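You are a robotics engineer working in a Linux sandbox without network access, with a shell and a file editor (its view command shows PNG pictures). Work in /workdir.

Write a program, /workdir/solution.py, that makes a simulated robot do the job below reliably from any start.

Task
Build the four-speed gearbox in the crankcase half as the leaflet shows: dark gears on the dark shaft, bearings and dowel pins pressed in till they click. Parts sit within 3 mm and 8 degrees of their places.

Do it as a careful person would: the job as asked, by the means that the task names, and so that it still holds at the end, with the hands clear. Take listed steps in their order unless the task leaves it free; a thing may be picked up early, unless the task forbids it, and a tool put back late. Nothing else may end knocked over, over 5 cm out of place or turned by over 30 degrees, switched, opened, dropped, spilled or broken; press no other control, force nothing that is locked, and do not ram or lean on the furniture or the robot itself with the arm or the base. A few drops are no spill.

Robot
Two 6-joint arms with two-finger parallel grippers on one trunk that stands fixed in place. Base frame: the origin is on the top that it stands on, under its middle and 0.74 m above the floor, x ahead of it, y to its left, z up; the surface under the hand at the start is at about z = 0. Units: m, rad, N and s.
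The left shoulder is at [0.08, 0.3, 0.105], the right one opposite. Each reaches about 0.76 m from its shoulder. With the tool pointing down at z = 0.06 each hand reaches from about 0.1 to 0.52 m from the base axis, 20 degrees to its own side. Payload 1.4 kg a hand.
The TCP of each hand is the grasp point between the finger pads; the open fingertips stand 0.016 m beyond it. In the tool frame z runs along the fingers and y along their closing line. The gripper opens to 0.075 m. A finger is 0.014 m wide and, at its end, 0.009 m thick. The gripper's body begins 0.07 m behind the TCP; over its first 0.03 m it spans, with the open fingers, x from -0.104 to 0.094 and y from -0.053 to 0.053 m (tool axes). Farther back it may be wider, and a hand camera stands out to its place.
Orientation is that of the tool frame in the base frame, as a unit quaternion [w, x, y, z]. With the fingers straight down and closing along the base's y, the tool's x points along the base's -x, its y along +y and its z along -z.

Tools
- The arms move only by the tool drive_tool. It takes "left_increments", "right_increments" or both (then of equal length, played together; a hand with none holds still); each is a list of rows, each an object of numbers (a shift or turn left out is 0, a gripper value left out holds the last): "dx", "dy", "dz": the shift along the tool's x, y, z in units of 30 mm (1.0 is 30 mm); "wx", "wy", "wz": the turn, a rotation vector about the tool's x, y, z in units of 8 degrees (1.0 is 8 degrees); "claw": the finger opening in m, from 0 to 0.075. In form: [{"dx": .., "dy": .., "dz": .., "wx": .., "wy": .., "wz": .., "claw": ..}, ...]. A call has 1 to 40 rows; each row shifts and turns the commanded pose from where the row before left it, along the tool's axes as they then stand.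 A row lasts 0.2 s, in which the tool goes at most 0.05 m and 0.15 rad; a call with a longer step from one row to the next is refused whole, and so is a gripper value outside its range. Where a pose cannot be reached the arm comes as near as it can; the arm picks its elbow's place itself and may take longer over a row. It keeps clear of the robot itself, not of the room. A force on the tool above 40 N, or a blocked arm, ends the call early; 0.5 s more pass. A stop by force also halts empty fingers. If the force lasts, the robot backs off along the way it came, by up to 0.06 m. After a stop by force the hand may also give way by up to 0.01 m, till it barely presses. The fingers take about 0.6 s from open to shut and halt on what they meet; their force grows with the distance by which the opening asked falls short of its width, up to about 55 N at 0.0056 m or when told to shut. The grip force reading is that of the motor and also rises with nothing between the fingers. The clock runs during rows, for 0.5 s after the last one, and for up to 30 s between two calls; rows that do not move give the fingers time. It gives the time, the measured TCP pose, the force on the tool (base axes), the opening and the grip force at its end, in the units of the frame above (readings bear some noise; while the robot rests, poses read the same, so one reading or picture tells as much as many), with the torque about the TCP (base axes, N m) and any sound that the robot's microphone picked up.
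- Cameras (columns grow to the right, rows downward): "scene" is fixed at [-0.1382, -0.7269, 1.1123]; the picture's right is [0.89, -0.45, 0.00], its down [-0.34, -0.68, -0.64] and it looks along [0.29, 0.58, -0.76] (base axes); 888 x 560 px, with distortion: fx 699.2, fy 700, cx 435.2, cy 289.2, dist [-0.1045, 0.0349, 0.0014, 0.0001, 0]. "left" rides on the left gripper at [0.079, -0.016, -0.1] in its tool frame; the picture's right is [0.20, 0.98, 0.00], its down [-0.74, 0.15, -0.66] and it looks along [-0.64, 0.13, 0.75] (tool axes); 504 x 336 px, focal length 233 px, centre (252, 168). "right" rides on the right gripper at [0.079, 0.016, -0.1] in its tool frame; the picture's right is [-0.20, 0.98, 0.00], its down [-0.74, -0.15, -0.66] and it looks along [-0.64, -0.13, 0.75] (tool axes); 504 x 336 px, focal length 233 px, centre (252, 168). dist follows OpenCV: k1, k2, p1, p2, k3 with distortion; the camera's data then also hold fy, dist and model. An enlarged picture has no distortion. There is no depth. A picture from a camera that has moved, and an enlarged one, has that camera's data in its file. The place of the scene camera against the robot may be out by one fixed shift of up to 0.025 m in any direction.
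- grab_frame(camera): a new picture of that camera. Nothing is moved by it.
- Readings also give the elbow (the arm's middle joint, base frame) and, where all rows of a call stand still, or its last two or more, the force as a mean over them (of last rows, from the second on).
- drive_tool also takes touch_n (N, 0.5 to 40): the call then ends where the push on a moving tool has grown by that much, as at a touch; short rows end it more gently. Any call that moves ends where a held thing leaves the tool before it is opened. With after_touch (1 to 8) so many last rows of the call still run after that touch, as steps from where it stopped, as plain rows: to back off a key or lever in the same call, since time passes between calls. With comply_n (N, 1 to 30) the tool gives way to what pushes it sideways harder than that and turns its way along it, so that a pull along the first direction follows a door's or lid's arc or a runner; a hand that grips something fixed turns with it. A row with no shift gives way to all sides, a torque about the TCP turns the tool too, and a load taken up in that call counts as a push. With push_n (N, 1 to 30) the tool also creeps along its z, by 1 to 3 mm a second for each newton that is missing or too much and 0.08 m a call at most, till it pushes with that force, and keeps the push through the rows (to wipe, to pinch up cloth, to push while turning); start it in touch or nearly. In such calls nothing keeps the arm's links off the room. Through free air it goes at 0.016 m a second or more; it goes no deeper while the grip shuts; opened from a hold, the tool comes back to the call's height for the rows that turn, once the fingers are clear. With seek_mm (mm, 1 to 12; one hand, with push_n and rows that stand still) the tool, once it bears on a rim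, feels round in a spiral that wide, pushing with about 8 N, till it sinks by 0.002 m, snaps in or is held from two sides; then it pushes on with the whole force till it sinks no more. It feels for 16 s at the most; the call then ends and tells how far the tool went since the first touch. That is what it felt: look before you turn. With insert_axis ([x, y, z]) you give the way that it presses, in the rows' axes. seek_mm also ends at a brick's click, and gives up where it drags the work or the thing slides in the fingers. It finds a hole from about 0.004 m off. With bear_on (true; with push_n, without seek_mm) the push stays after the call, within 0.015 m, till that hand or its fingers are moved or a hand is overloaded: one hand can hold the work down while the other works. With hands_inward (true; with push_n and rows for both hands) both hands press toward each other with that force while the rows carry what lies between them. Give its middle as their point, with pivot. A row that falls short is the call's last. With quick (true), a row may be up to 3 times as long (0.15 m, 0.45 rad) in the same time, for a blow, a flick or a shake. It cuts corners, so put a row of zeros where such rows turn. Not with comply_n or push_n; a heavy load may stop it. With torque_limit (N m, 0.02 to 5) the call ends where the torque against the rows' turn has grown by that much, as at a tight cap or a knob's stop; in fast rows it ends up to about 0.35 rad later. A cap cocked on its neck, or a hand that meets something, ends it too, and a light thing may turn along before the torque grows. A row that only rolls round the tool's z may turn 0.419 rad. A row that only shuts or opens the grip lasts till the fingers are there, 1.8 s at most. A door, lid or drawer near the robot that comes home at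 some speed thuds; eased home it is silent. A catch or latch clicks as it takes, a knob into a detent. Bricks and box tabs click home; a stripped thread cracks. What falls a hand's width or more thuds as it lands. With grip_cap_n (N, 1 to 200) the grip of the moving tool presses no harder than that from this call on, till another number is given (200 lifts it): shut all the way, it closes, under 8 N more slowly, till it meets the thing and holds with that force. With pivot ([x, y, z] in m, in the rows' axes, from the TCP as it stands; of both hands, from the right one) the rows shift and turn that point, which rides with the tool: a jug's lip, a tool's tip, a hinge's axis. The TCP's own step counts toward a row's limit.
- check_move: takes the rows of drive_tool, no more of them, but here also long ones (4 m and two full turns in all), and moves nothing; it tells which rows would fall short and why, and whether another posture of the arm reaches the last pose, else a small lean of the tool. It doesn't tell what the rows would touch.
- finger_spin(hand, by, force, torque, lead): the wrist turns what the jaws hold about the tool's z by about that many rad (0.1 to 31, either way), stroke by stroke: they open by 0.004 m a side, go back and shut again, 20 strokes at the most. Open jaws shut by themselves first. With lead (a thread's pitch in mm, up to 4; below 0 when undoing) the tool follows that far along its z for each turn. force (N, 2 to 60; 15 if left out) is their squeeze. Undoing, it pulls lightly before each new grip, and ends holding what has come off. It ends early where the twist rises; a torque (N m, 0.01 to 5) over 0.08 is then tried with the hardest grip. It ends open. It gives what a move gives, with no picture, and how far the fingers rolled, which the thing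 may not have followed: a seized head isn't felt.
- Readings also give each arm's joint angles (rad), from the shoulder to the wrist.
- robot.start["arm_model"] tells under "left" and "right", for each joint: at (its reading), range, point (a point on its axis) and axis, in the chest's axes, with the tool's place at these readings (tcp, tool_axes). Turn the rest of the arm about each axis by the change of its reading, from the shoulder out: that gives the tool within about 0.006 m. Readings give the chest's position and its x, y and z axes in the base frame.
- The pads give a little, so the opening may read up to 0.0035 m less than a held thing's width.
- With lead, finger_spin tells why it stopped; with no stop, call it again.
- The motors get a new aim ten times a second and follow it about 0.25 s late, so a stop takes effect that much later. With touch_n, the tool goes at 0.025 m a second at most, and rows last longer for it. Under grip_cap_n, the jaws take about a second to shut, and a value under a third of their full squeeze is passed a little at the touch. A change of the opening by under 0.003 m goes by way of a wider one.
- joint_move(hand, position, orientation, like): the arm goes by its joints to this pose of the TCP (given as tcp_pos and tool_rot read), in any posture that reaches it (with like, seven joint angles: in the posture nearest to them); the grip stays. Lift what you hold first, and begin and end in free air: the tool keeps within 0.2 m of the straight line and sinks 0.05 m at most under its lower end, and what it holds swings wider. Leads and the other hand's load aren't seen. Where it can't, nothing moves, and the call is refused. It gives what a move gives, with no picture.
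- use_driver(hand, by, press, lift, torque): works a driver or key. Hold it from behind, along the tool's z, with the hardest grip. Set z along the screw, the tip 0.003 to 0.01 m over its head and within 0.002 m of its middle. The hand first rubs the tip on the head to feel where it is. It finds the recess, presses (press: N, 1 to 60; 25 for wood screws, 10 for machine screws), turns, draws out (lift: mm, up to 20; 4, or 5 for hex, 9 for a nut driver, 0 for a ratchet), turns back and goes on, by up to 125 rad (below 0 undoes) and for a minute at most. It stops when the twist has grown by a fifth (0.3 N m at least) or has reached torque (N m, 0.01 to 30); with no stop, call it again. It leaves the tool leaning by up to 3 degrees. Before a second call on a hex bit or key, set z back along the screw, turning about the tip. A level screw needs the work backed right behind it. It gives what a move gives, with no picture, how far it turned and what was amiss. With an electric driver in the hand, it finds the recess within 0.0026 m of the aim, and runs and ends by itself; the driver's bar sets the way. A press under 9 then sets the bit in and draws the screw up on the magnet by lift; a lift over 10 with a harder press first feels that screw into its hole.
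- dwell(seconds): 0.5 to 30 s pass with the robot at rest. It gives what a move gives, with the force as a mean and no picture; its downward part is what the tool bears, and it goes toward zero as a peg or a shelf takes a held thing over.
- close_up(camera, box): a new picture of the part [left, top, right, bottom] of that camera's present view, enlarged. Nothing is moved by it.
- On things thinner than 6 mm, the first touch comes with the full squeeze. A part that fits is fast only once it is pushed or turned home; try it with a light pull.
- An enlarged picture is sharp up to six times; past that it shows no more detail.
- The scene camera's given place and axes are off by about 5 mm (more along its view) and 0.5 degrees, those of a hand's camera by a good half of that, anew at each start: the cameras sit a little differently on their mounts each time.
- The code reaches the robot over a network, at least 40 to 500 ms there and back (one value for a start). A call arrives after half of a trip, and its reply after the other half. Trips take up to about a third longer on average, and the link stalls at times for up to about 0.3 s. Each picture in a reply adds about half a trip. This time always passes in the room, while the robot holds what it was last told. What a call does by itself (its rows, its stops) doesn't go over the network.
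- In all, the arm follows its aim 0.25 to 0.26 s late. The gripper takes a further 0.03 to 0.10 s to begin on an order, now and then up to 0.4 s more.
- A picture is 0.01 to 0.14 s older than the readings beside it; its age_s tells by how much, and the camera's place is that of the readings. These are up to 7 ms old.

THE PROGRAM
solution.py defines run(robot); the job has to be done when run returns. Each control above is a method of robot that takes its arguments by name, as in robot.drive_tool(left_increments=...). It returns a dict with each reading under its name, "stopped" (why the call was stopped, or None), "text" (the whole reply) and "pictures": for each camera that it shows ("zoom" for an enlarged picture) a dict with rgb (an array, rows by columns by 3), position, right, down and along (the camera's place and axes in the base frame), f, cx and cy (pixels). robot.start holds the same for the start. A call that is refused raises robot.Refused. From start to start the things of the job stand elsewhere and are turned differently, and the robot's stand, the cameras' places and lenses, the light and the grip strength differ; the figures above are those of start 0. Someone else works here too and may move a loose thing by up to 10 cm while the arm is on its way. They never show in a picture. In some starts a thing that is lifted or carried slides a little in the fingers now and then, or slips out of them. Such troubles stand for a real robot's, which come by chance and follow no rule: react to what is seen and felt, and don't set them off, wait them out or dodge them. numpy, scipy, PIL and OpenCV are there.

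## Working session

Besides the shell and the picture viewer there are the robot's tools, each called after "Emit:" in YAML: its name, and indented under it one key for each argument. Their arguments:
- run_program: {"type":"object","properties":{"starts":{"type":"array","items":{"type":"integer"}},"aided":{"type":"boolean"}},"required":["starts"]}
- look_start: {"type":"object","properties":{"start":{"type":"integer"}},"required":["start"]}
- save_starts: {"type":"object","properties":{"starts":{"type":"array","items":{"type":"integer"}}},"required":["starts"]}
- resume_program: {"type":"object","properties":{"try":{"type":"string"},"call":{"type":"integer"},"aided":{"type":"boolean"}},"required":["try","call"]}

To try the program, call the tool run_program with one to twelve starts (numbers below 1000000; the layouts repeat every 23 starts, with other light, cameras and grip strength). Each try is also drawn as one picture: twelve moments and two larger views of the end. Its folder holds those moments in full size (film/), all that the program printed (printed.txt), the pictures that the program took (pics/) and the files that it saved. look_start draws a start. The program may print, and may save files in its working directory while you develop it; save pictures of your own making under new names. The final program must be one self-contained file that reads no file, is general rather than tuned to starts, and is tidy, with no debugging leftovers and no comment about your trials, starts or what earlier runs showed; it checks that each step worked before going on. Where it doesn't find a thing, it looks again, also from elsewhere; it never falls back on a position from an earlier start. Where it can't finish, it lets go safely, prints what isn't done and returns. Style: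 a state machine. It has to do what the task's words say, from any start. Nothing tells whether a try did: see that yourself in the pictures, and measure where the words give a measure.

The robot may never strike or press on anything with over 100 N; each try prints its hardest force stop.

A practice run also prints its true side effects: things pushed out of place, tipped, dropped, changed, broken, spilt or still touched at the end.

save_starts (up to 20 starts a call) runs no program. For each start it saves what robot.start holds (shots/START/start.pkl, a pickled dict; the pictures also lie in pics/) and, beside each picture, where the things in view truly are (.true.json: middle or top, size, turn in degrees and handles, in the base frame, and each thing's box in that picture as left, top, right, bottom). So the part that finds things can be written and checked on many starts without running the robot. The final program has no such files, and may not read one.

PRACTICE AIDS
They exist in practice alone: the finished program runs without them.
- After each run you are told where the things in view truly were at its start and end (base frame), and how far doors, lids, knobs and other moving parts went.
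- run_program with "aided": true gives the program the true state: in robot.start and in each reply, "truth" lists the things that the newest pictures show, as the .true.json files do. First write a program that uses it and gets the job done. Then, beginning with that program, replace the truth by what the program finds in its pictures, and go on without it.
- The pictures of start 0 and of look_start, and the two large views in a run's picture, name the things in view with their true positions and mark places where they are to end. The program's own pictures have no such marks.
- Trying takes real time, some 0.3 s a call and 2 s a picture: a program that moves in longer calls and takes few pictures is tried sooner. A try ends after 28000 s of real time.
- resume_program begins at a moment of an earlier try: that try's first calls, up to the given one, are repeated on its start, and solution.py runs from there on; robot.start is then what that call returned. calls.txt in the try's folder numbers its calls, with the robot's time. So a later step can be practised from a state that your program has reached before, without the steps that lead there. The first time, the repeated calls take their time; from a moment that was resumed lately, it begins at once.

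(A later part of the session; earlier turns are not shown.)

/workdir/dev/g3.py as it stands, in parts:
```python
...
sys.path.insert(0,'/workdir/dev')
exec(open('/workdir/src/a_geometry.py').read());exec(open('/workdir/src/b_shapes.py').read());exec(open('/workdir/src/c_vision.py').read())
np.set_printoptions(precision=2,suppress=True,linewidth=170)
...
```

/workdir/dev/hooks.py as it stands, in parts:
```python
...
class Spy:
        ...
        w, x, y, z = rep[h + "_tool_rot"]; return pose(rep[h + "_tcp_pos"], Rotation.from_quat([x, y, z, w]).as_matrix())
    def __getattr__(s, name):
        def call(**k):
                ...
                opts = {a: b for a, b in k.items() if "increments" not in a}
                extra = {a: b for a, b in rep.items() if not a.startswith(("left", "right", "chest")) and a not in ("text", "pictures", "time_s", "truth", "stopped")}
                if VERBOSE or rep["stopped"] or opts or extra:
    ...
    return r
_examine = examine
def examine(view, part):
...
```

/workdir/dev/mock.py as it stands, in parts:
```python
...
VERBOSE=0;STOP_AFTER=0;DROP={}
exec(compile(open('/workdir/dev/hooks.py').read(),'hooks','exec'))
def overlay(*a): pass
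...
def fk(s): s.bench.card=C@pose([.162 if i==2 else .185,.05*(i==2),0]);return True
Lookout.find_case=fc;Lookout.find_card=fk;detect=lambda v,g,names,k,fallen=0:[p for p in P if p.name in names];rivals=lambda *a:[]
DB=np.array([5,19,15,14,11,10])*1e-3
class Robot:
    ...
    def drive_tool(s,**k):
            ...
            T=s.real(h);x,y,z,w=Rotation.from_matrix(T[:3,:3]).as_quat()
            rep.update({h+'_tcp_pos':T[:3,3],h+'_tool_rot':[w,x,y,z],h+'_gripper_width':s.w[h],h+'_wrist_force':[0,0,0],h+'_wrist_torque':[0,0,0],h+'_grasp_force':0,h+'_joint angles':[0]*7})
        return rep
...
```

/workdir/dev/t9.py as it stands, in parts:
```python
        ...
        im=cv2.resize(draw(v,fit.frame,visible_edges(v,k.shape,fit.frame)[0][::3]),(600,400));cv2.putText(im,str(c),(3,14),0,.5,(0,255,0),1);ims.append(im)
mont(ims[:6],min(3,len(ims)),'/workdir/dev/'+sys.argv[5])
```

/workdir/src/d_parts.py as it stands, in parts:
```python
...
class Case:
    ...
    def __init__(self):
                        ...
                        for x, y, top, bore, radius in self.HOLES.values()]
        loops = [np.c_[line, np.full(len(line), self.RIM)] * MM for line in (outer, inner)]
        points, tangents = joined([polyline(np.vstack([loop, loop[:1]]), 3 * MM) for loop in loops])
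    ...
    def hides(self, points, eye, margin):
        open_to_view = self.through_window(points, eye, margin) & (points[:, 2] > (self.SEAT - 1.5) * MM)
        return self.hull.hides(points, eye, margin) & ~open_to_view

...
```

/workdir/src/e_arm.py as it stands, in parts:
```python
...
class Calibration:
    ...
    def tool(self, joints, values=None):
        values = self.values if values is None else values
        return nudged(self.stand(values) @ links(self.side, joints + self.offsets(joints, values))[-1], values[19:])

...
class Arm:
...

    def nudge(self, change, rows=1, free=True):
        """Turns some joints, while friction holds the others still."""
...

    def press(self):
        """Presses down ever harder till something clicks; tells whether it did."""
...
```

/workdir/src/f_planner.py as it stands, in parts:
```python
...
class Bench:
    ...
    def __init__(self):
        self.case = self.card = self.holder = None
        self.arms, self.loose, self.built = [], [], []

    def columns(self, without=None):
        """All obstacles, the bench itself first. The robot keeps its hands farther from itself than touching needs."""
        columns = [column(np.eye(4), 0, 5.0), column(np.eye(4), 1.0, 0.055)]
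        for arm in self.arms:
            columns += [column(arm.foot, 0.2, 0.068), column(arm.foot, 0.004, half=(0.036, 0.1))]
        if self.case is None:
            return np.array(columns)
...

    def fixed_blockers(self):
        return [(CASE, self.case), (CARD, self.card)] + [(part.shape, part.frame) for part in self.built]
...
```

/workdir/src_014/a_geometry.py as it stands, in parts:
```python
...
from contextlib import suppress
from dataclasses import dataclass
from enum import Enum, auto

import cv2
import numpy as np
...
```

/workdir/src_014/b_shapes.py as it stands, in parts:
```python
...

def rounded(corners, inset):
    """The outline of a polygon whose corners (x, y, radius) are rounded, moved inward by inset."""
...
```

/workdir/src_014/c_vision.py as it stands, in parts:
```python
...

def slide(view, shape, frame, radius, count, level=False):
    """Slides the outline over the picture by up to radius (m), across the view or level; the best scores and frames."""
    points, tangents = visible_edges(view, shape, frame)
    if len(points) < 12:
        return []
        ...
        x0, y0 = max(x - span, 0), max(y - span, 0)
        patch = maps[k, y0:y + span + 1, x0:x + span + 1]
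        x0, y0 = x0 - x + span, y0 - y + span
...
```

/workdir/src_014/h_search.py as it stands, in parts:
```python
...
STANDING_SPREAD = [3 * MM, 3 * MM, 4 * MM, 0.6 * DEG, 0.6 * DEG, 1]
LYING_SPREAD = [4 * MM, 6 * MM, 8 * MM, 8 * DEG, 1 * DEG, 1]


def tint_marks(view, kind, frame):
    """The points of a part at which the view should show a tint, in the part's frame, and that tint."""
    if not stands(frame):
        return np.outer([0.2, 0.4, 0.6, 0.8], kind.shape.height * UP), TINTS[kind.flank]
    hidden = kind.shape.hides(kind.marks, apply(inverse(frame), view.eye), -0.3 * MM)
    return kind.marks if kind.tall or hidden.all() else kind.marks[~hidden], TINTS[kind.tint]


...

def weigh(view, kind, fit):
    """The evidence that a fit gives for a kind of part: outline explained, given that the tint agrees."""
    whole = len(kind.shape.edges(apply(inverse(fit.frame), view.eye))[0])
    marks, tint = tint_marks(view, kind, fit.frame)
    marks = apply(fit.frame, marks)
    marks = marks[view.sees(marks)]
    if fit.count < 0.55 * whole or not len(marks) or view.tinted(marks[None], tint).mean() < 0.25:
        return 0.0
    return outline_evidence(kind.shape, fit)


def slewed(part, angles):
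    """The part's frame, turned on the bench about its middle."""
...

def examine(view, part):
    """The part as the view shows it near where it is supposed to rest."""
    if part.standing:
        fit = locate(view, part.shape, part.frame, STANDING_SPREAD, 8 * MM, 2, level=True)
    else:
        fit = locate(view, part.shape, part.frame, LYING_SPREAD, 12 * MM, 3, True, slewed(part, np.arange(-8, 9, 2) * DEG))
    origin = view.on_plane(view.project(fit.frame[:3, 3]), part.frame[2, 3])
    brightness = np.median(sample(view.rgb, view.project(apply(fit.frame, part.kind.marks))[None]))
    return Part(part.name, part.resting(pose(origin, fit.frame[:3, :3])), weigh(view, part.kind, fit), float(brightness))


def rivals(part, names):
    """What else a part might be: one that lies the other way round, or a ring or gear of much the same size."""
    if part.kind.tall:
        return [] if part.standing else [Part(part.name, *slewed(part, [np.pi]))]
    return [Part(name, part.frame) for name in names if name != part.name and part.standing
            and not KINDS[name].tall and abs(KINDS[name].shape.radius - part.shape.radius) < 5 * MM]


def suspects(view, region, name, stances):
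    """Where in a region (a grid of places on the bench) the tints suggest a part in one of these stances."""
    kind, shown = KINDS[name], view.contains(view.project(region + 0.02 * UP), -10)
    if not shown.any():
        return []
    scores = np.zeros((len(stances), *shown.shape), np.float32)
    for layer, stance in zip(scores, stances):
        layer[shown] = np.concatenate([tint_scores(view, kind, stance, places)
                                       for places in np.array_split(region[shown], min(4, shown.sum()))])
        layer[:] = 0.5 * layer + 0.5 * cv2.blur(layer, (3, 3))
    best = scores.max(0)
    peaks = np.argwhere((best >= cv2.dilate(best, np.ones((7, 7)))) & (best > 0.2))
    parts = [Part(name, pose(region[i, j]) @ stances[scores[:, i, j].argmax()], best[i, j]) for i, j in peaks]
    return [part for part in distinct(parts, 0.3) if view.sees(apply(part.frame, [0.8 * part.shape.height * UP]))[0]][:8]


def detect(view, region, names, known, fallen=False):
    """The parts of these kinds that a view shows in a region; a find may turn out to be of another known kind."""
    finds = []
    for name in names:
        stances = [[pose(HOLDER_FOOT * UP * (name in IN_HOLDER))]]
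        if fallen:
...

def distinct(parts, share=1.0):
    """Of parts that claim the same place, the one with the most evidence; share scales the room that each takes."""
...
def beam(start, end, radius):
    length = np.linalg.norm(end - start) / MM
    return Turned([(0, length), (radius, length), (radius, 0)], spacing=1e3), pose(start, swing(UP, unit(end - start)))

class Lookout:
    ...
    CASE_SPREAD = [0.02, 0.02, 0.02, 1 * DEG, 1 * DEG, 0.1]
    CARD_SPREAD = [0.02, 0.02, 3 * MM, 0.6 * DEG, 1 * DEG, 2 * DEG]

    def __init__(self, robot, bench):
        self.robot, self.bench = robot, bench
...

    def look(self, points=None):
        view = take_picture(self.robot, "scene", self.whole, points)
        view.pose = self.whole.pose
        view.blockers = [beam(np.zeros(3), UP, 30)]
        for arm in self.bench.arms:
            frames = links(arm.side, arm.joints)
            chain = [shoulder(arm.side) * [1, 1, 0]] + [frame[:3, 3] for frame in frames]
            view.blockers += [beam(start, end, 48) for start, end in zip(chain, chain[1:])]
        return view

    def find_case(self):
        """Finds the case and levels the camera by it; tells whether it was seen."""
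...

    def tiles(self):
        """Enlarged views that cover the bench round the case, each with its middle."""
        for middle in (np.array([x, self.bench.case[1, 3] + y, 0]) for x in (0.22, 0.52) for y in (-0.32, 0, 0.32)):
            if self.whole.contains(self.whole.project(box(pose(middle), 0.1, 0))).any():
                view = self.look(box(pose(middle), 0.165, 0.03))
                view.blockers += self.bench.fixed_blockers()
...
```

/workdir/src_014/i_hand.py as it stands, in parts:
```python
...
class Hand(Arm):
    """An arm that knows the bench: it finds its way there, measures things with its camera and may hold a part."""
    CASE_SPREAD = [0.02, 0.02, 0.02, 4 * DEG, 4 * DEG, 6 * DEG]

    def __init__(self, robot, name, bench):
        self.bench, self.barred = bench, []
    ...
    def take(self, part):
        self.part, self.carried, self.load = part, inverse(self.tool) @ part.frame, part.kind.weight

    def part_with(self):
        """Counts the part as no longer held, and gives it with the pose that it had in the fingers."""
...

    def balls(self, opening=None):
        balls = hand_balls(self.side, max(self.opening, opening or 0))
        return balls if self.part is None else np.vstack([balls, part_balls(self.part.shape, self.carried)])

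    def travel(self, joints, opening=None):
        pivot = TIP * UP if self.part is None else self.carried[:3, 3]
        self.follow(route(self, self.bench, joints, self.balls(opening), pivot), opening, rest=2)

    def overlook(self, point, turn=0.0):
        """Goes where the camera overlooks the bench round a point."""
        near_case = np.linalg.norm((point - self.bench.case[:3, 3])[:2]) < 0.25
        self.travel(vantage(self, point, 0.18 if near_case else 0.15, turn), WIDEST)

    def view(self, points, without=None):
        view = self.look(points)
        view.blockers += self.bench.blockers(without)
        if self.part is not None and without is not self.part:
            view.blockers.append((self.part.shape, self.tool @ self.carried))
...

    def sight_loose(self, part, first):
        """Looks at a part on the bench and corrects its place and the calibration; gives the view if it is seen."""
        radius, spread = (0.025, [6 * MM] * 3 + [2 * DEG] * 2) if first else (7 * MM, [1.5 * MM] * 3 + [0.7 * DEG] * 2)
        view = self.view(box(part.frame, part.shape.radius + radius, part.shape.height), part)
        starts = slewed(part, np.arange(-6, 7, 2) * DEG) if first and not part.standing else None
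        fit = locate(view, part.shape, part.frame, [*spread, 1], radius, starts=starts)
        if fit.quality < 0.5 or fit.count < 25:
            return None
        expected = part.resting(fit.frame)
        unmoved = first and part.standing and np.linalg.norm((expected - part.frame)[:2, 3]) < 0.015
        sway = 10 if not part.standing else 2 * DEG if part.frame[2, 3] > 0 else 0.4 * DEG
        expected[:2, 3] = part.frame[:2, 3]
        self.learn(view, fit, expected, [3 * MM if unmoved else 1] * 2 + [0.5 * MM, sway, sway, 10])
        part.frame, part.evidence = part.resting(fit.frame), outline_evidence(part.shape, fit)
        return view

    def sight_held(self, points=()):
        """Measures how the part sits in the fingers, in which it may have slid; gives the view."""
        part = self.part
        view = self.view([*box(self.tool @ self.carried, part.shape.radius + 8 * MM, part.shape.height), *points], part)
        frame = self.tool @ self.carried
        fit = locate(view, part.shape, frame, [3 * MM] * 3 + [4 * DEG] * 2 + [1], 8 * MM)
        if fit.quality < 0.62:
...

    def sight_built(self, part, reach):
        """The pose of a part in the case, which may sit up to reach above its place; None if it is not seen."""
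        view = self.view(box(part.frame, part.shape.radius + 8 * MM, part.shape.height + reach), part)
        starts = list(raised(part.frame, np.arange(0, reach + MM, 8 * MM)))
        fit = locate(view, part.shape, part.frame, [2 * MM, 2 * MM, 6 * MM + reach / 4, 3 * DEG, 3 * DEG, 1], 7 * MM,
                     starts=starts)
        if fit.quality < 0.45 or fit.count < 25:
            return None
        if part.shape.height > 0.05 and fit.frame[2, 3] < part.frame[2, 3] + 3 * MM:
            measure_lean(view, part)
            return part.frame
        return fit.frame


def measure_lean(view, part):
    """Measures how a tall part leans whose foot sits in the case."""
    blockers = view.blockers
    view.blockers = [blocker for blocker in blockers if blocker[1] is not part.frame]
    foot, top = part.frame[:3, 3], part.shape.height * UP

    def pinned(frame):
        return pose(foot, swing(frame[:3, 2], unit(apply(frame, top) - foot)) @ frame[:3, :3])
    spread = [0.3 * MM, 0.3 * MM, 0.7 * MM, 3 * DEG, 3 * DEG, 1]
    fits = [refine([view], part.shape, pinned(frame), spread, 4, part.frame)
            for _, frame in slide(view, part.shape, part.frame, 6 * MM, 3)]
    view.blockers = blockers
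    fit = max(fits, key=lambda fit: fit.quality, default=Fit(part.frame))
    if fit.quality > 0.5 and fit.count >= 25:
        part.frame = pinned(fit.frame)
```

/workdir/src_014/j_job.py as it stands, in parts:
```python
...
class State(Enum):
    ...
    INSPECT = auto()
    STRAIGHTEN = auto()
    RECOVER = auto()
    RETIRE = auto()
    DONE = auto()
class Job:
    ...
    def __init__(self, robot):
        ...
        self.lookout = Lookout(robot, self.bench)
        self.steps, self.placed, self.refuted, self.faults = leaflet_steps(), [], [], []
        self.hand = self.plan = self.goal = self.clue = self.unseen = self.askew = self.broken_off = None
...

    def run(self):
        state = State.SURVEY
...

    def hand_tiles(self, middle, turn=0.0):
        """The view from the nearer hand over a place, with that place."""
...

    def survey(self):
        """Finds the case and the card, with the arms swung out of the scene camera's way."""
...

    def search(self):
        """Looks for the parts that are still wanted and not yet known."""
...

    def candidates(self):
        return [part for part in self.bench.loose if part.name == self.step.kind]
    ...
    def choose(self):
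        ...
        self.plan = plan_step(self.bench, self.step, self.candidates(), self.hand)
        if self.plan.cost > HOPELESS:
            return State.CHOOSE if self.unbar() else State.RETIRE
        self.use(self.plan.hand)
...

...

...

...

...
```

```bash
cd /workdir && cat > /tmp/e4.py <<'EOF'
import sys; sys.path.insert(0,'/workdir/dev')
from ed import *
f='/workdir/src/c_vision.py'
sub(f,'''def slide(view, shape, frame, radius, count, level=False):
    """Slides the outline over the picture by up to radius (m), across the view or level; the best scores and frames."""
    points, tangents = visible_edges(view, shape, frame)
''','''def slide(view, shape, frame, radius, count, level=False, whole=False):
    """Slides the outline, or what is in view of it, over the picture by up to radius (m), across the view or level;
    gives the best scores and their frames."""
    points, tangents = shape.edges(apply(inverse(frame), view.eye)) if whole else visible_edges(view, shape, frame)
''')
sub(f,'maps[k, y0:y + span + 1, x0:x + span + 1]','maps[k, y0:max(y + span + 1, 0), x0:max(x + span + 1, 0)]')
f='/workdir/src/d_parts.py'
sub(f,'''        loops = [np.c_''','''        self.bosses = [(post(radius, self.SEAT - 2.2), np.array([x, y, 0]) * MM)
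                       for x, y, top, _, radius in self.HOLES.values() if top == self.SEAT]
        loops = [np.c_''')
sub(f,'''        open_to_view = self.through_window(points, eye, margin) & (points[:, 2] > (self.SEAT - 1.5) * MM)
''','''        open_to_view = self.through_window(points, eye, margin) & (points[:, 2] > (self.FLOOR - 5) * MM)
        for boss, foot in self.bosses:
            open_to_view &= ~boss.hides(points - foot, eye - foot, margin)
''')
f='/workdir/src/b_shapes.py'
sub(f,'def rounded(','''def post(radius, height):
    return Turned([(0, height), (radius, height), (radius, 0)], spacing=1e3)


def rounded(''')
f='/workdir/src/h_search.py'
sub(f,'''    length = np.linalg.norm(end - start) / MM
    return Turned([(0, length), (radius, length), (radius, 0)], spacing=1e3), pose(''','''    return post(radius, np.linalg.norm(end - start) / MM), pose(''')
sub(f,'''LYING_SPREAD = [4 * MM, 6 * MM, 8 * MM, 8 * DEG, 1 * DEG, 1]
''','''LYING_SPREAD = [4 * MM, 6 * MM, 8 * MM, 8 * DEG, 1 * DEG, 1]
FREE_SPREAD = [8 * MM, 8 * MM, 8 * MM, 15 * DEG, 15 * DEG, 1]
''')
cut(f,'def weigh','def slewed','''def weigh(view, kind, fit):
    """The evidence that a fit gives for a kind of part: outline explained, as far as the tint agrees."""
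    whole = len(kind.shape.edges(apply(inverse(fit.frame), view.eye))[0])
    marks, tint = tint_marks(view, kind, fit.frame)
    marks = apply(fit.frame, marks)
    marks = marks[view.sees(marks)]
    if fit.count < 0.55 * whole or not len(marks):
        return 0.0
    return outline_evidence(kind.shape, fit) * np.interp(view.tinted(marks[None], tint).mean(), [0.15, 0.25, 0.6], [0, 0.6, 1])


''')
sub(f,'''    """The points of a part at which the view should show a tint, in the part's frame, and that tint."""
    if not stands(frame):
        return np.outer([0.2, 0.4, 0.6, 0.8], kind.shape.height * UP), TINTS[kind.flank]
    hidden = kind.shape.hides(kind.marks, apply(inverse(frame), view.eye), -0.3 * MM)
''','''    """The points of a part at which the view should show a tint, in the part's frame, and that tint."""
    eye = apply(inverse(frame), view.eye)
    if not stands(frame) and (kind.tall or unit(eye)[2] < 0.3):
        return np.outer([0.2, 0.4, 0.6, 0.8], kind.shape.height * UP), TINTS[kind.flank]
    hidden = kind.shape.hides(kind.marks, eye, -0.3 * MM)
''')
cut(f,'def examine','def distinct','''def examine(view, part):
    """The part as the view shows it near where it is supposed to rest."""
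    shape, frame = part.shape, part.frame
    if part.propped:
        fit = locate(view, shape, frame, FREE_SPREAD, 8 * MM, starts=variants(view, shape, frame, 8 * DEG, 0.04))
    elif part.standing:
        fit = locate(view, shape, frame, STANDING_SPREAD, 8 * MM, 2, level=True)
    else:
        fit = locate(view, shape, frame, LYING_SPREAD, 12 * MM, 3, True, slewed(part, np.arange(-8, 9, 2) * DEG))
    origin = fit.frame[:3, 3] if part.propped else view.on_plane(view.project(fit.frame[:3, 3]), frame[2, 3])
    brightness = np.median(sample(view.rgb, view.project(apply(fit.frame, part.kind.marks))[None]))
    return replace(part, frame=part.resting(pose(origin, fit.frame[:3, :3])), evidence=weigh(view, part.kind, fit),
                   brightness=float(brightness))


def rivals(part, names):
    """What else a part might be: one that lies the other way round, or a ring or gear of much the same size."""
    if part.kind.tall:
        ends_swapped = pose(part.shape.middle) @ about(0, np.pi) @ pose(-part.shape.middle)
        turned = part.frame @ ends_swapped if part.propped else slewed(part, [np.pi])[0]
        return [] if part.standing else [replace(part, frame=turned)]
    return [replace(part, name=name) for name in names if name != part.name and part.standing
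            and not KINDS[name].tall and abs(KINDS[name].shape.radius - part.shape.radius) < 5 * MM]


def in_view(view, parts, count):
    """The likeliest of these parts that are not hidden."""
    return [part for part in distinct(parts, 0.3) if view.sees(apply(part.frame, [0.8 * part.shape.height * UP]))[0]][:count]


def tint_suspects(view, region, name, stances):
    """Where in a region (a grid of places on the bench) the tints suggest a part in one of these stances."""
    kind, shown = KINDS[name], view.contains(view.project(region + 0.02 * UP), -10)
    if not shown.any():
        return []
    scores = np.zeros((len(stances), *shown.shape), np.float32)
    for layer, stance in zip(scores, stances):
        layer[shown] = np.concatenate([tint_scores(view, kind, stance, places)
                                       for places in np.array_split(region[shown], min(4, shown.sum()))])
        layer[:] = 0.5 * layer + 0.5 * cv2.blur(layer, (3, 3))
    best = scores.max(0)
    peaks = np.argwhere((best >= cv2.dilate(best, np.ones((7, 7)))) & (best > 0.2))
    return in_view(view, [Part(name, pose(region[i, j]) @ stances[scores[:, i, j].argmax()], best[i, j]) for i, j in peaks], 7)


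def outline_suspects(view, name, anchors, radius):
    """Where within a radius of these frames the edges suggest a part, the likeliest first."""
    kind = KINDS[name]
    hits = [hit for anchor in anchors if view.contains(view.project(apply(anchor, kind.shape.middle)), -30)
            for hit in slide(view, kind.shape, anchor, radius, 2, level=True, whole=True)]
    hits.sort(key=lambda hit: -hit[0])
    return [Part(name, frame, score * (0.3 + tint_scores(view, kind, frame, np.zeros((1, 3)))[0])) for score, frame in hits[:150]]


def suspects(view, region, name, stances):
    anchors = [pose(place) @ stance for place in region[11::22, 11::22].reshape(-1, 3) for stance in stances]
    return distinct(tint_suspects(view, region, name, stances) + in_view(view, outline_suspects(view, name, anchors, 0.05), 3), 0.1)


def propped_suspects(view, region, name, bench):
    """Where the edges suggest a part that has come to rest in any pose on or against something."""
    shape, places = KINDS[name].shape, region[4::8, 4::8].reshape(-1, 3)
    places = places[bench.room(places) < max(shape.radius, shape.height / 2)]
    places[:, 2] = bench.support(places, 5 * MM)
    step = 9 * DEG if shape.height > 0.05 else 22 * DEG
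    turns = [about(2, yaw) @ about(1, tip) @ pose(-shape.middle) for tip in np.array([4, 25, 48, 70, 90]) * DEG
             for yaw in np.arange(0, 2 * np.pi, step / np.sin(tip))]
    turns = [raised(turn, -np.min(part_balls(shape, turn) @ [0, 0, 1, -1])) for turn in turns]
    parts = outline_suspects(view, name, [pose(place) @ turn for place in places[places[:, 2] < 0.13] for turn in turns], 0.02)
    return [replace(part, propped=True) for part in in_view(view, [part for part in parts if bench.bears(part)], 6)]


def detect(look, view, region, bench, names, known, lost):
    """The parts of these kinds that a view shows in a region, the doubtful ones checked by a closer look. The lost kinds
    may have fallen over, and a find may turn out to be of another known kind."""
    parts = []
    for name in names:
        parts += suspects(view, region, name, [pose(HOLDER_FOOT * UP * (name in IN_HOLDER and name not in lost))])
        if name in lost:
            parts += suspects(view, region, name, about(2, np.arange(0, 360, 12) * DEG) @ KINDS[name].lying)
    parts = [part for part in parts if part.name not in lost or bench.bears(part)]
    finds = confirmed(look, view, [examine(view, part) for part in parts], known)
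    for name in lost.intersection(names).difference(find.name for find in finds):
        hunted = confirmed(look, view, [examine(view, part) for part in propped_suspects(view, region, name, bench)], [])
        finds += [find for find in hunted if bench.bears(find)]
    return finds


def confirmed(look, view, parts, known):
    """Those of these parts or of their rivals that hold up, where need be in an enlarged picture."""
    finds = []
    for part in distinct([part for part in parts if part.evidence > 0.4 * LEAST_EVIDENCE[part.name]])[:12]:
        sure = part.evidence > 2.5 * LEAST_EVIDENCE[part.name] and part.standing and not part.propped
        closer = view if sure else look(box(part.frame, part.shape.radius + 0.012, part.shape.height))
        finds += [examine(closer, other) for other in (part, *rivals(part, known))]
    return distinct([find for find in finds if find.evidence > LEAST_EVIDENCE[find.name]])


''')
cut(f,'    def look(self, points=None):','    def find_case','''    def look(self, points=None):
        view = take_picture(self.robot, "scene", self.whole, points)
        view.pose = self.whole.pose
        view.blockers = [beam(np.zeros(3), UP, 30)]
        for arm in self.bench.arms:
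            frames = links(arm.side, arm.joints)
            chain = [shoulder(arm.side) * [1, 1, 0]] + [frame[:3, 3] for frame in frames]
            view.blockers += [beam(start, end, 48) for start, end in zip(chain, chain[1:])]
        return view

''')
f='/workdir/src/a_geometry.py'
sub(f,'from dataclasses import dataclass','from dataclasses import dataclass, replace')
f='/workdir/src/f_planner.py'
sub(f,'''    def fixed_blockers(self):''','''    def bears(self, part):
        """Whether a part could rest where it seems to be: neither inside of something nor in the air."""
        balls = np.vstack([part_balls(part.shape, part.frame), [*apply(part.frame, part.shape.middle), 8 * MM]])
        columns = self.columns(part)
        return abs(clearances(columns, *gaps(columns, balls)).min()) < 8 * MM

    def fixed_blockers(self):''')
EOF
python3 /tmp/e4.py; sed -n 1,5p dev/t5.py; ls runs/014_start11/ov/*_detect.pkl | wc -l; python3 - <<'EOF'
import pickle
d=pickle.load(open('/workdir/runs/014_start11/state00.pkl','rb'));print([(p[0],(p[1][:2,3]*1000).round().tolist()) for p in d['loose']])
EOF
```

```text
from st import *
run=sys.argv[1];name=sys.argv[2];first=int(sys.argv[3])
ims=[];state=None
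for l in open(f'/workdir/runs/{run}/log.txt'):
    w=l.split()
57
[('bearing', [228.0, -546.0]), ('bearing', [169.0, -385.0]), ('main shaft', [467.0, -538.0]), ('counter shaft', [469.0, -595.0]), ('kick shaft', [280.0, -736.0]), ('white bright gear', [355.0, 3.0]), ('red bright gear', [494.0, -320.0]), ('red dark gear', [314.0, -180.0]), ('yellow bright gear', [483.0, -134.0]), ('yellow dark gear', [130.0, -162.0]), ('blue bright gear', [272.0, -103.0]), ('blue dark gear', [208.0, -257.0]), ('spacer ring', [156.0, -632.0]), ('spacer ring', [273.0, -808.0]), ('bronze bush', [352.0, -557.0]), ('bronze bush', [351.0, -632.0]), ('shift drum', [437.0, -778.0]), ('dowel pin', [274.0, -693.0])]
```

```bash
cd /workdir && cat > /tmp/e5.py <<'EOF'
import sys; sys.path.insert(0,'/workdir/dev')
from ed import *
f='/workdir/src/f_planner.py'
cut(f,'    def bears(self, part):','    def fixed_blockers','''    def gaps_round(self, part):
        """The low obstacles, and how far a part's outline and its core are beside and above them."""
        balls = np.vstack([part_balls(part.shape, part.frame), [*apply(part.frame, part.shape.middle), 8 * MM]])
        columns = self.columns(part)
        columns = columns[columns[:, 6] < 0.19]
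        return columns, *gaps(columns, balls)

    def bears(self, part):
        """Whether a part could rest where it seems to be: neither inside of something nor in the air."""
        if part.in_holder:
            return self.holder is None or np.linalg.norm(part.place - self.holder[:3, 3]) < 0.1
        return abs(clearances(*self.gaps_round(part)).min()) < 8 * MM

    def props(self, part):
        return not part.in_holder and bool(self.gaps_round(part)[1][:, 1:].min() < MM)

''')
f='/workdir/src/h_search.py'
cut(f,'    parts = []\n    for name in names:','    for name in lost.intersection','''    parts = [part for name in names for part in suspects(view, region, name, [pose(HOLDER_FOOT * UP * (name in IN_HOLDER))])]
    for name in lost.intersection(names):
        parts += suspects(view, region, name, about(2, np.arange(0, 360, 12) * DEG) @ KINDS[name].lying)
        parts += suspects(view, region, name, [np.eye(4)]) if name in IN_HOLDER else []
    parts = [examine(view, part) for part in parts if part.name not in lost or bench.bears(part)]
    finds = confirmed(look, view, [replace(part, propped=part.name in lost and bench.props(part)) for part in parts], known)
''')
sub(f,'''    CARD_SPREAD = [0.02, 0.02, 3 * MM, 0.6 * DEG, 1 * DEG, 2 * DEG]
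''','''    CARD_SPREAD = [0.02, 0.02, 3 * MM, 0.6 * DEG, 1 * DEG, 2 * DEG]
    SPAN = 0.165
''')
cut(f,'    def tiles(self):',None,'''    def tiles(self):
        """The middles of enlarged views that cover the bench round the case."""
        middles = [np.array([x, self.bench.case[1, 3] + y, 0]) for x in (0.21, 0.51) for y in (-0.32, 0, 0.32)]
        return [middle for middle in middles if self.whole.contains(self.whole.project(box(pose(middle), 0.1, 0))).any()]
''')

f='/workdir/src/i_hand.py'
sub(f,'''    CASE_SPREAD = [0.02, 0.02, 0.02, 4 * DEG, 4 * DEG, 6 * DEG]
''','''    CASE_SPREAD = [0.02, 0.02, 0.02, 4 * DEG, 4 * DEG, 6 * DEG]
    SPAN = 0.12
''')
sub(f,'''        self.part, self.carried, self.load = part, inverse(self.tool) @ part.frame, part.kind.weight
''','''        self.part, self.carried, self.load = part, inverse(self.tool) @ part.frame, part.kind.weight
        part.propped = False
''')
cut(f,'    def balls(self','    def overlook','''    def balls(self, opening=None):
        """Balls that cover the hand, also with its fingers at another opening, and what it holds."""
        balls = [hand_balls(self.side, width) for width in (self.opening, opening) if width is not None]
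        return np.vstack(balls if self.part is None else [*balls, part_balls(self.part.shape, self.carried)])

    def travel(self, joints, opening=None):
        """Goes to a posture. A part is carried low if all tall things are known; fingers move only in the clear."""
        pivot, balls = TIP * UP if self.part is None else self.carried[:3, 3], self.balls(opening)
        path = route(self, self.bench, joints, balls, pivot, self.part is not None and self.bench.charted)
        if opening is not None and abs(opening - self.opening) > 2 * MM:
            first = np.argmax(np.minimum(clearance(self.bench, self.calibration.tool([self.joints, *path]), balls), 0.012))
            if first:
                self.follow(path[:first + 1])
                path = path[first - 1:] if first == len(path) else path[first:]
        self.follow(path, opening, rest=2)

''')
cut(f,'    def sight_loose','    def sight_held','''    def sight_loose(self, part, first):
        """Looks at a part on the bench and corrects its place and the calibration; gives the view if it is seen."""
        radius, spread = (0.025, [6 * MM] * 3 + [2 * DEG] * 2) if first else (7 * MM, [1.5 * MM] * 3 + [0.7 * DEG] * 2)
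        if part.propped:
            self.sight_case()
        view = self.view(box(part.frame, part.shape.radius + radius, part.shape.height), part)
        starts = slewed(part, np.arange(-6, 7, 2) * DEG) if first and not part.standing else None
        if first and part.propped:
            starts, spread = variants(view, part.shape, part.frame, 6 * DEG, 0.04), FREE_SPREAD[:5]
        fit = locate(view, part.shape, part.frame, [*spread, 1], radius, starts=starts)
        if fit.quality < 0.5 or fit.count < 25:
            return None
        if not part.propped:
            expected = part.resting(fit.frame)
            unmoved = first and part.standing and np.linalg.norm((expected - part.frame)[:2, 3]) < 0.015
            sway = 10 if not part.standing else 2 * DEG if part.in_holder else 0.4 * DEG
            expected[:2, 3] = part.frame[:2, 3]
            self.learn(view, fit, expected, [3 * MM if unmoved else 1] * 2 + [0.5 * MM, sway, sway, 10])
        part.frame, part.evidence = part.resting(fit.frame), outline_evidence(part.shape, fit)
        return view

''')
cut(f,'    def sight_built',None,'''    def sight_built(self, part, reach):
        """The pose of a part in the case, which may lean or sit up to reach above its place; None if it is not seen."""
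        view = self.view(box(part.frame, part.shape.radius + 0.012, part.shape.height + reach), part)
        starts, long = list(raised(part.frame, np.arange(0, reach + MM, 8 * MM))), part.shape.height > 0.05
        if long:
            starts += [part.frame @ about(2, yaw) @ about(0, tip) @ about(2, -yaw)
                       for tip in (3 * DEG, 6 * DEG) for yaw in np.arange(8) * np.pi / 4]
        fit = locate(view, part.shape, part.frame, [2 * MM, 2 * MM, 6 * MM + reach / 4, 4 * DEG, 4 * DEG, 1], 7 * MM, 4,
                     starts=starts)
        if fit.quality < 0.45 or fit.count < 25:
            return None
        if long and fit.frame[2, 3] < part.frame[2, 3] + 3 * MM:
            measure_lean(view, part, fit.frame)
            return part.frame
        return fit.frame


def measure_lean(view, part, guess):
    """Measures how a tall part leans whose foot sits in the case."""
    blockers = view.blockers
    view.blockers = [blocker for blocker in blockers if blocker[1] is not part.frame]
    foot, top = part.frame[:3, 3], part.shape.height * UP

    def pinned(frame):
        return pose(foot, swing(frame[:3, 2], unit(apply(frame, top) - foot)) @ frame[:3, :3])
    spread = [0.3 * MM, 0.3 * MM, 0.7 * MM, 3 * DEG, 3 * DEG, 1]
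    fits = [refine([view], part.shape, pinned(frame), spread, 4, upright(pinned(frame)))
            for _, frame in slide(view, part.shape, pinned(guess), 6 * MM, 3)]
    view.blockers = blockers
    fit = max(fits, key=lambda fit: fit.quality, default=Fit(part.frame))
    if fit.quality > 0.5 and fit.count >= 25:
        part.frame = pinned(fit.frame)
''')
f='/workdir/src/f_planner.py'
sub(f,'''        self.arms, self.loose, self.built = [], [], []
''','''        self.arms, self.loose, self.built = [], [], []

    @property
    def charted(self):
        """Whether it is known where all the long parts are."""
        known = [part.name for part in self.loose + self.built + [arm.part for arm in self.arms if arm.part]]
        return all(name in known for name, kind in KINDS.items() if kind.shape.height > 0.03)
''')
f='/workdir/src/e_arm.py'
sub(f,'''        values = self.values if values is None else values
''','''        joints, values = np.asarray(joints), self.values if values is None else values
''')

f='/workdir/src/j_job.py'
sub(f,'''    STRAIGHTEN = auto()
''','''    STRAIGHTEN = auto()
    RESEAT = auto()
''')
cut(f,'        self.steps, self.placed, self.refuted','    def run(self):','''        self.steps, self.placed, self.refuted, self.loosened, self.faults = leaflet_steps(), [], [], [], []
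        self.hand = self.plan = self.goal = self.unseen = self.askew = self.broken_off = None
        self.tries = self.taps = self.setbacks = self.presses = 0
        self.lost, self.short, self.sure = {}, 0.0, False

''')
cut(f,'    def hand_tiles','    def survey','''    def from_hand(self, middle, turn=0.0):
        """Takes the nearer hand over a place; gives that hand and the place."""
        self.use(min(self.hands, key=lambda hand: np.linalg.norm(middle - hand.foot[:3, 3]) - 0.12 * (hand is self.hand)))
        try:
            self.hand.overlook(middle, turn)
        except Interrupted:
            self.hand.anchor()
        return self.hand, [middle]

    def rounds(self):
        """Ever wider rounds of looks, each a camera and the places that it looks at: where the part was lost and into
        the case, from the scene camera, and from the hands at whatever has not been seen yet."""
        case, clue = apply(self.bench.case, CASE.middle) * [1, 1, 0], self.lost.get(self.step.kind)
        places = grid((0.06, case[1] - 0.45), (0.62, case[1] + 0.42))[::5, ::5].reshape(-1, 3)
        self.unseen = places = places[self.bench.room(places) > 5 * MM]
        clues = [] if clue is None else [clue, case] if np.linalg.norm(clue - case) < 0.25 else [clue]
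        for middle, turn in product(clues, (0, 0.9, -0.9)):
            yield self.from_hand(middle, turn)
        for inward in self.SWINGS:
            self.park(inward)
            yield self.lookout, self.lookout.tiles()
        for turn in (0, 0.6):
            middle = case
            while len(self.unseen) > 2:
                gains = (np.linalg.norm(self.unseen - self.unseen[:, None], axis=-1) < 0.11).sum(1)
                middle = self.unseen[np.argmax(gains / (0.5 + np.linalg.norm(self.unseen - middle, axis=1)))]
                self.unseen = self.unseen[np.linalg.norm(self.unseen - middle, axis=1) > 0.05]
                yield self.from_hand(middle, turn)
            self.unseen = places

''')
cut(f,'    def search(self):','    def candidates','''    def scan(self, camera, middle):
        """The missing parts that a camera shows round a place."""
        def look(points):
            view = camera.look(points)
            view.blockers += self.bench.fixed_blockers()
            return view
        view, unseen = look(box(pose(middle), camera.SPAN, 0.04)), self.unseen
        self.unseen = unseen[~(view.sees(unseen) & view.sees(unseen + 0.02 * UP) & (np.abs(unseen - middle).max(1) < 0.17))]
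        return detect(look, view, grid(middle - 0.18, middle + 0.18), self.bench, self.missing(), set(self.wanted()),
                      set(self.lost))

    def search(self):
        """Looks for the parts that are not yet known: at first for all of them, later for those that are needed next."""
        first = self.unseen is None
        if not first:
            self.lost.setdefault(self.step.kind, None)
        for camera, middles in self.rounds():
            self.take_stock([find for middle in middles for find in self.scan(camera, middle)])
            if not self.missing() or not (first or self.step.kind in self.missing()):
                break
        return State.CHOOSE if first or self.candidates() else State.RETIRE

    def refute(self, part, place):
        """Forgets a part that is not as it seemed to be."""
        self.bench.loose = [other for other in self.bench.loose
                            if other is not part and not (part.in_holder and other.in_holder)]
        self.refuted.append(Part(part.name, pose(place)))
        self.lost[part.name] = place

''')
sub(f,'''        if self.plan.cost > HOPELESS:
            return State.CHOOSE if self.unbar() else State.RETIRE
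''','''        if self.plan.cost > HOPELESS:
            if not self.unbar():
                self.refute(self.plan.part, self.plan.part.place)
            return State.CHOOSE
''')
cut(f,'        before = Part(part.name, part.frame, part.evidence)','        if not hand.reaches','''        place = part.place
        view = hand.sight_loose(part, first=True)
        others = [] if view is None else [examine(view, rival) for rival in rivals(part, set(self.wanted()))]
        others = [other for other in others if other.evidence > 1.1 * part.evidence]
        if view is None or others:
            self.refute(part, place)
            self.take_stock(others)
            return State.SEARCH if part.name in self.missing() else State.CHOOSE
        if np.linalg.norm(part.place - place) > 0.015:
            return State.CHOOSE
''')
sub(f,'rating = rate_step(hand, step, hold[None])','rating = rate_step(hand, step, hold[None], 1.5 * MM)')
sub(f,'''            measure_lean(view, self.shaft(step.hole))
''','''            measure_lean(view, self.shaft(step.hole), self.shaft(step.hole).frame)
''')
sub(f,'''        hand.lower(foot, mouth[2] - 7 * MM)
        if self.height() > entered and hand.force[2] < 4:
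            hand.lower(foot, mouth[2] - 9 * MM)
        if self.height() < entered:
            return State.INSERT
''','''        for depth in (7 * MM, 10 * MM, 13 * MM):
            hand.lower(foot, mouth[2] - depth)
            if self.height() < entered:
                return State.INSERT
            if hand.force[2] > 4:
                break
''')
cut(f,'        if not step.pressed:\n            hand.line(self.tool_at(self.short','    def count_as_built','''        if not step.pressed:
            hand.line(self.tool_at(self.short - 2 * MM * (self.short < MM)), stride=5 * MM, free=False)
        elif self.short < 2 * MM:
            hand.press()
        if not step.threaded and not step.pressed and self.height() > self.short + 3 * MM:
            hand.bear(10)
            hand.ease()
            if self.height() > self.short + 3 * MM:
                raise Interrupted("the shaft sticks")
        return State.RELEASE

''')
sub(f,'rate(hand, seat, holds, opening, rise, sights, part, 3 * MM)','rate(hand, seat, holds, opening, rise, sights, 3 * MM, part)')
cut(f,'    def press(self):','    def check(self):','''    def push_home(self, step, part, rise):
        """Presses on a part, which may sit up to rise above its home, with the fingertips."""
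        opening, tips = 0.021 if step.threaded else 0.0 if part.kind.tall else 0.012, TIP * UP
        frame = self.fingers_on(part, self.bench.case @ step.spot, pressing_holds(part.kind), opening, rise + 0.012,
                                (TILTS[:, None] / (12 * DEG)) ** 2)
        hand = self.hand
        hand.clicked = False
        try:
            hand.line(raised(frame, rise), free=False)
            hand.centre(tips, apply(frame, tips), rise, (1 * MM, 2.5 * MM), free=False)
            if step.threaded:
                hand.line(frame, stride=5 * MM, free=False)
            else:
                hand.lower(tips, apply(frame, tips)[2])
            hand.press()
        finally:
            self.sure = self.sure or hand.clicked
        hand.rise(rise + 5 * MM)

    def press(self):
        """Presses the part home."""
        part = self.bench.built[-1]
        self.presses += 1
        self.push_home(self.step, part, self.step.depth)
        self.hand.rise(0.02)
        self.hand.travel(self.hand.joints, pick_opening(part.kind))
        return State.CHECK

''')
sub(f,'''        if seen is None and not self.sure:
            self.clue = self.bench.built.pop().place
            return State.SEARCH
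''','''        if seen is None and not clicked and (part.kind.tall or not self.sure):
            self.lost[part.name] = self.bench.built.pop().place
            return State.SEARCH
''')
cut(f,'    def inspect(self):','    def straighten','''    def inspect(self):
        """Looks whether the two stacks, the kick shaft and the drum still stand in their places, and straight."""
        self.use(self.hand or self.hands[0])
        hand, offsets = self.hand, []
        unseen = [(step, part) for step, part in self.placed if part.name in ("bronze bush", "kick shaft", "shift drum")]
        for turn in np.roll([0.5, -0.5, 0], self.presses + self.tries):
            if unseen:
                hand.overlook(apply(self.bench.case, CASE.middle), turn)
            for step, part in list(unseen) if unseen and hand.sight_case() else []:
                seen, seat = hand.sight_built(part, 0), self.bench.case @ step.spot
                if seen is not None:
                    unseen.remove((step, part))
                    offsets.append(((apply(seen, part.shape.middle) - seat[:3, 3]) * [1, 1, 0], part, seat))
        if not offsets:
            raise Unseen("the gearbox")
        for step, part in unseen:
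            if part.kind.tall:
                return self.redo(step, part)
        self.askew = max(offsets, key=lambda entry: np.linalg.norm(entry[0]))
        if np.linalg.norm(self.askew[0]) > (1.6 if self.presses < 3 else 2.6) * MM:
            if self.presses < 6:
                return State.STRAIGHTEN
            self.faults.append(f"{self.askew[1].name} stands askew")
        if not any(hand.popped for hand in self.hands) or self.presses >= 6:
            return State.RETIRE
        self.loosened = [(step, part) for step, part in self.placed if part.kind.tall]
        return State.RESEAT

    def redo(self, step, part):
        """Takes up a step again whose part has left its place."""
        self.placed.remove((step, part))
        self.bench.built.remove(part)
        self.steps.append(step)
        self.lost[part.name] = part.place
        return State.SEARCH

    def reseat(self):
        """After something was heard to pop out of its seat, presses the shafts and the pins home once more."""
        for hand in self.hands:
            hand.popped = False
        while self.loosened:
            self.push_home(*self.loosened.pop(0), 6 * MM)
        self.presses += 1
        return State.INSPECT

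''')
sub(f,'(0.6 * MM, 5 * MM), tries=2)','(0.6 * MM, 5 * MM), tries=2, free=False)')
cut(f,'        if hand.part is not None and not hand.holding:\n            part = hand.part_with()','        elif state in (State.APPROACH','''        slipped = hand.part is not None and not hand.holding
        if slipped:
            part = hand.part_with()
            if self.goal is not None and self.plan.stop is None and np.linalg.norm((part.frame - self.goal)[:2, 3]) < 8 * MM:
                self.count_as_built(part, False)
            else:
                self.lost[part.name] = part.place
''')
sub(f,'''        return State.CHECK if len(self.bench.built) > len(self.placed) else State.CHOOSE
''','''        if len(self.bench.built) > len(self.placed):
            return State.CHECK
        return State.SEARCH if slipped else State.RESEAT if self.loosened else State.CHOOSE
''')
f='/workdir/src/a_geometry.py'
sub(f,'from enum import Enum, auto\n','from enum import Enum, auto\nfrom itertools import product\n')

f='/workdir/dev/hooks.py'
cut(f,'def detect(view','_examine = examine','''def detect(look, view, region, bench, names, known, lost):
    c = _now["call"]; t = time.time(); r = _detect(look, view, region, bench, names, known, lost)
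    L("  detect", c, len(names), f"{time.time() - t:.0f}s", "; ".join(f"{q.name}{'' if q.standing else ' LYING'}{' PROPPED' * q.propped} {mm(q.place[:2]).round()} {q.evidence:.0f}" for q in r))
    pickle.dump((view.pose, region[0, 0], region[-1, -1], names), open(f"ov/{c:04d}_detect.pkl", "wb"))
    return r
''')
sub(f,'''    def __getattr__(s, name):''','''    def __getattr__(s, name):''')
sub(f,'''if a.startswith''' if False else '''not in ("text", "pictures", "time_s", "truth", "stopped")}''','''not in ("text", "pictures", "time_s", "truth", "stopped", "stops so far")}''')
sub(f,'def nudge(self, change, rows=1, free=True):','def nudge(self, change, rows=1, free=True):')
f='/workdir/dev/mock.py'
sub(f,"detect=lambda v,g,names,k,fallen=0:","detect=lambda l,v,g,b,names,k,lost:")
sub(f,"h+'_joint angles':[0]*7","h+'_joint angles':np.insert(s.q[h],2,0)")
EOF
python3 /tmp/e5.py; grep -m2 "stops so far" runs/014_start1/log.txt | cut -c1-300; (python3 dev/mock.py 0 > /tmp/m0.txt 2>&1 & python3 dev/mock.py 3 > /tmp/m3.txt 2>&1; wait); tail -5 /tmp/m0.txt /tmp/m3.txt
```

```text
tail: option used in invalid context -- 5
```

```bash
cd /workdir && tail -n5 /tmp/m0.txt; tail -n5 /tmp/m3.txt; grep -h "EXC\|MOCK\|relay" /tmp/mock0/log.txt /tmp/mock3/log.txt | cut -c1-200 | head -20; grep -m2 "stops" runs/014_start1/log.txt | cut -c1-300
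```

```text
left 0 t 710.0000000000118 real 100
left 0 t 679.8000000000096 real 69
  90  112.2   plan right relay [260. -34.   0.] True cost 3.5 tilt 15.0 spin 36.0 from [ 454. -117.] 
 451  541.4   plan right relay [276.   -5.7   0. ] True cost 6.5 tilt 30.0 spin -36.0 from [ 532. -582.] 
```

```bash
cd /workdir/dev && cat > u1.py <<'EOF'
from st import *
# re-run detection on recorded views
run=sys.argv[1];a,b=int(sys.argv[2]),int(sys.argv[3]);lost=set(eval(sys.argv[4])) if len(sys.argv)>4 else set()
for f in sorted(glob.glob(f'/workdir/runs/{run}/ov/*_detect.pkl')):
    c=int(f.split('/')[-1][:4])
    if not a<=c<=b: continue
    job=load_state(run,max(0,state_after(run,c)-(0 if not lost else 0)));bench=job.bench
    P,lo,hi,names=pickle.load(open(f,'rb'));v=loadv(pic_of(run,c));v.pose=P
    if lost: names=list(lost);bench.loose=[p for p in bench.loose if p.name not in lost]
    else: bench.loose=[]
    v.blockers=bench.fixed_blockers()
    if v.size[0]<600:
        hv=hand_view(job,run,c,arm_at(run,c),0.075);v.blockers+=[(Fingers(.075),P@inverse(job.hand.mount))]
    n=[0]
    def look(p): n[0]+=1;return v
    t=time.time();r=detect(look,v,grid(lo,hi+.002),bench,names,set(KINDS),lost)
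    print(c,len(names),f'{time.time()-t:.0f}s zooms {n[0]}',"; ".join(f"{q.name}{'' if q.standing else ' LYING'}{' PROPPED'*q.propped} {(q.place[:2]*1000).round()} {q.evidence:.0f}" for q in r),flush=True)
EOF
(python3 u1.py 014_start11 0 19 > /tmp/o1.txt 2>&1 & python3 u1.py 014_start11 108 117 "['bearing']" > /tmp/o2.txt 2>&1; wait); cat /tmp/o1.txt /tmp/o2.txt
```

```text
6 15 17s zooms 2 bearing [ 228. -546.] 191; kick shaft [ 280. -736.] 131; bronze bush [ 351. -632.] 122; spacer ring [ 273. -808.] 104; bronze bush [ 352. -556.] 83
7 15 17s zooms 0 blue dark gear [ 208. -257.] 209; bearing [ 228. -546.] 176; bronze bush [ 352. -556.] 107
8 15 15s zooms 0 blue bright gear [ 272. -103.] 239; white bright gear [355.   3.] 235; red dark gear [ 314. -180.] 76
9 15 17s zooms 1 shift drum [ 437. -778.] 127; main shaft [ 459. -533.] 122; bronze bush [ 351. -632.] 121; counter shaft [ 462. -588.] 109; bronze bush [ 352. -557.] 47
10 15 22s zooms 0 red bright gear [ 494. -320.] 274; main shaft [ 459. -533.] 120
11 15 15s zooms 0 yellow bright gear [ 483. -134.] 238; white bright gear [355.   3.] 184
14 6 6s zooms 1 bearing [ 228. -546.] 189; spacer ring [ 156. -632.] 110; spacer ring [ 273. -808.] 106
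15 6 6s zooms 1 bearing [ 170. -382.] 202; bearing [ 228. -546.] 172
16 6 8s zooms 2 yellow dark gear [ 130. -162.] 185; red dark gear [ 314. -180.] 76; spacer ring [ 272. -103.] 71
17 6 7s zooms 0 main shaft [ 459. -533.] 119; counter shaft [ 462. -588.] 106
18 6 7s zooms 1 main shaft [ 459. -533.] 121; spacer ring [ 496. -320.] 71
19 6 7s zooms 2 spacer ring [357.   5.] 78; spacer ring [ 484. -134.] 65
108 1 29s zooms 4 bearing LYING PROPPED [ 279. -452.] 66; bearing PROPPED [ 487. -318.] 38
110 1 30s zooms 5 bearing LYING PROPPED [ 389. -528.] 71
112 1 7s zooms 1 bearing LYING PROPPED [ 288. -401.] 56
115 1 15s zooms 1 bearing LYING PROPPED [ 158. -620.] 38
116 1 23s zooms 5 bearing PROPPED [ 352. -344.] 208; bearing LYING PROPPED [ 398. -561.] 59; bearing LYING PROPPED [ 281. -281.] 40
117 1 13s zooms 3 
```

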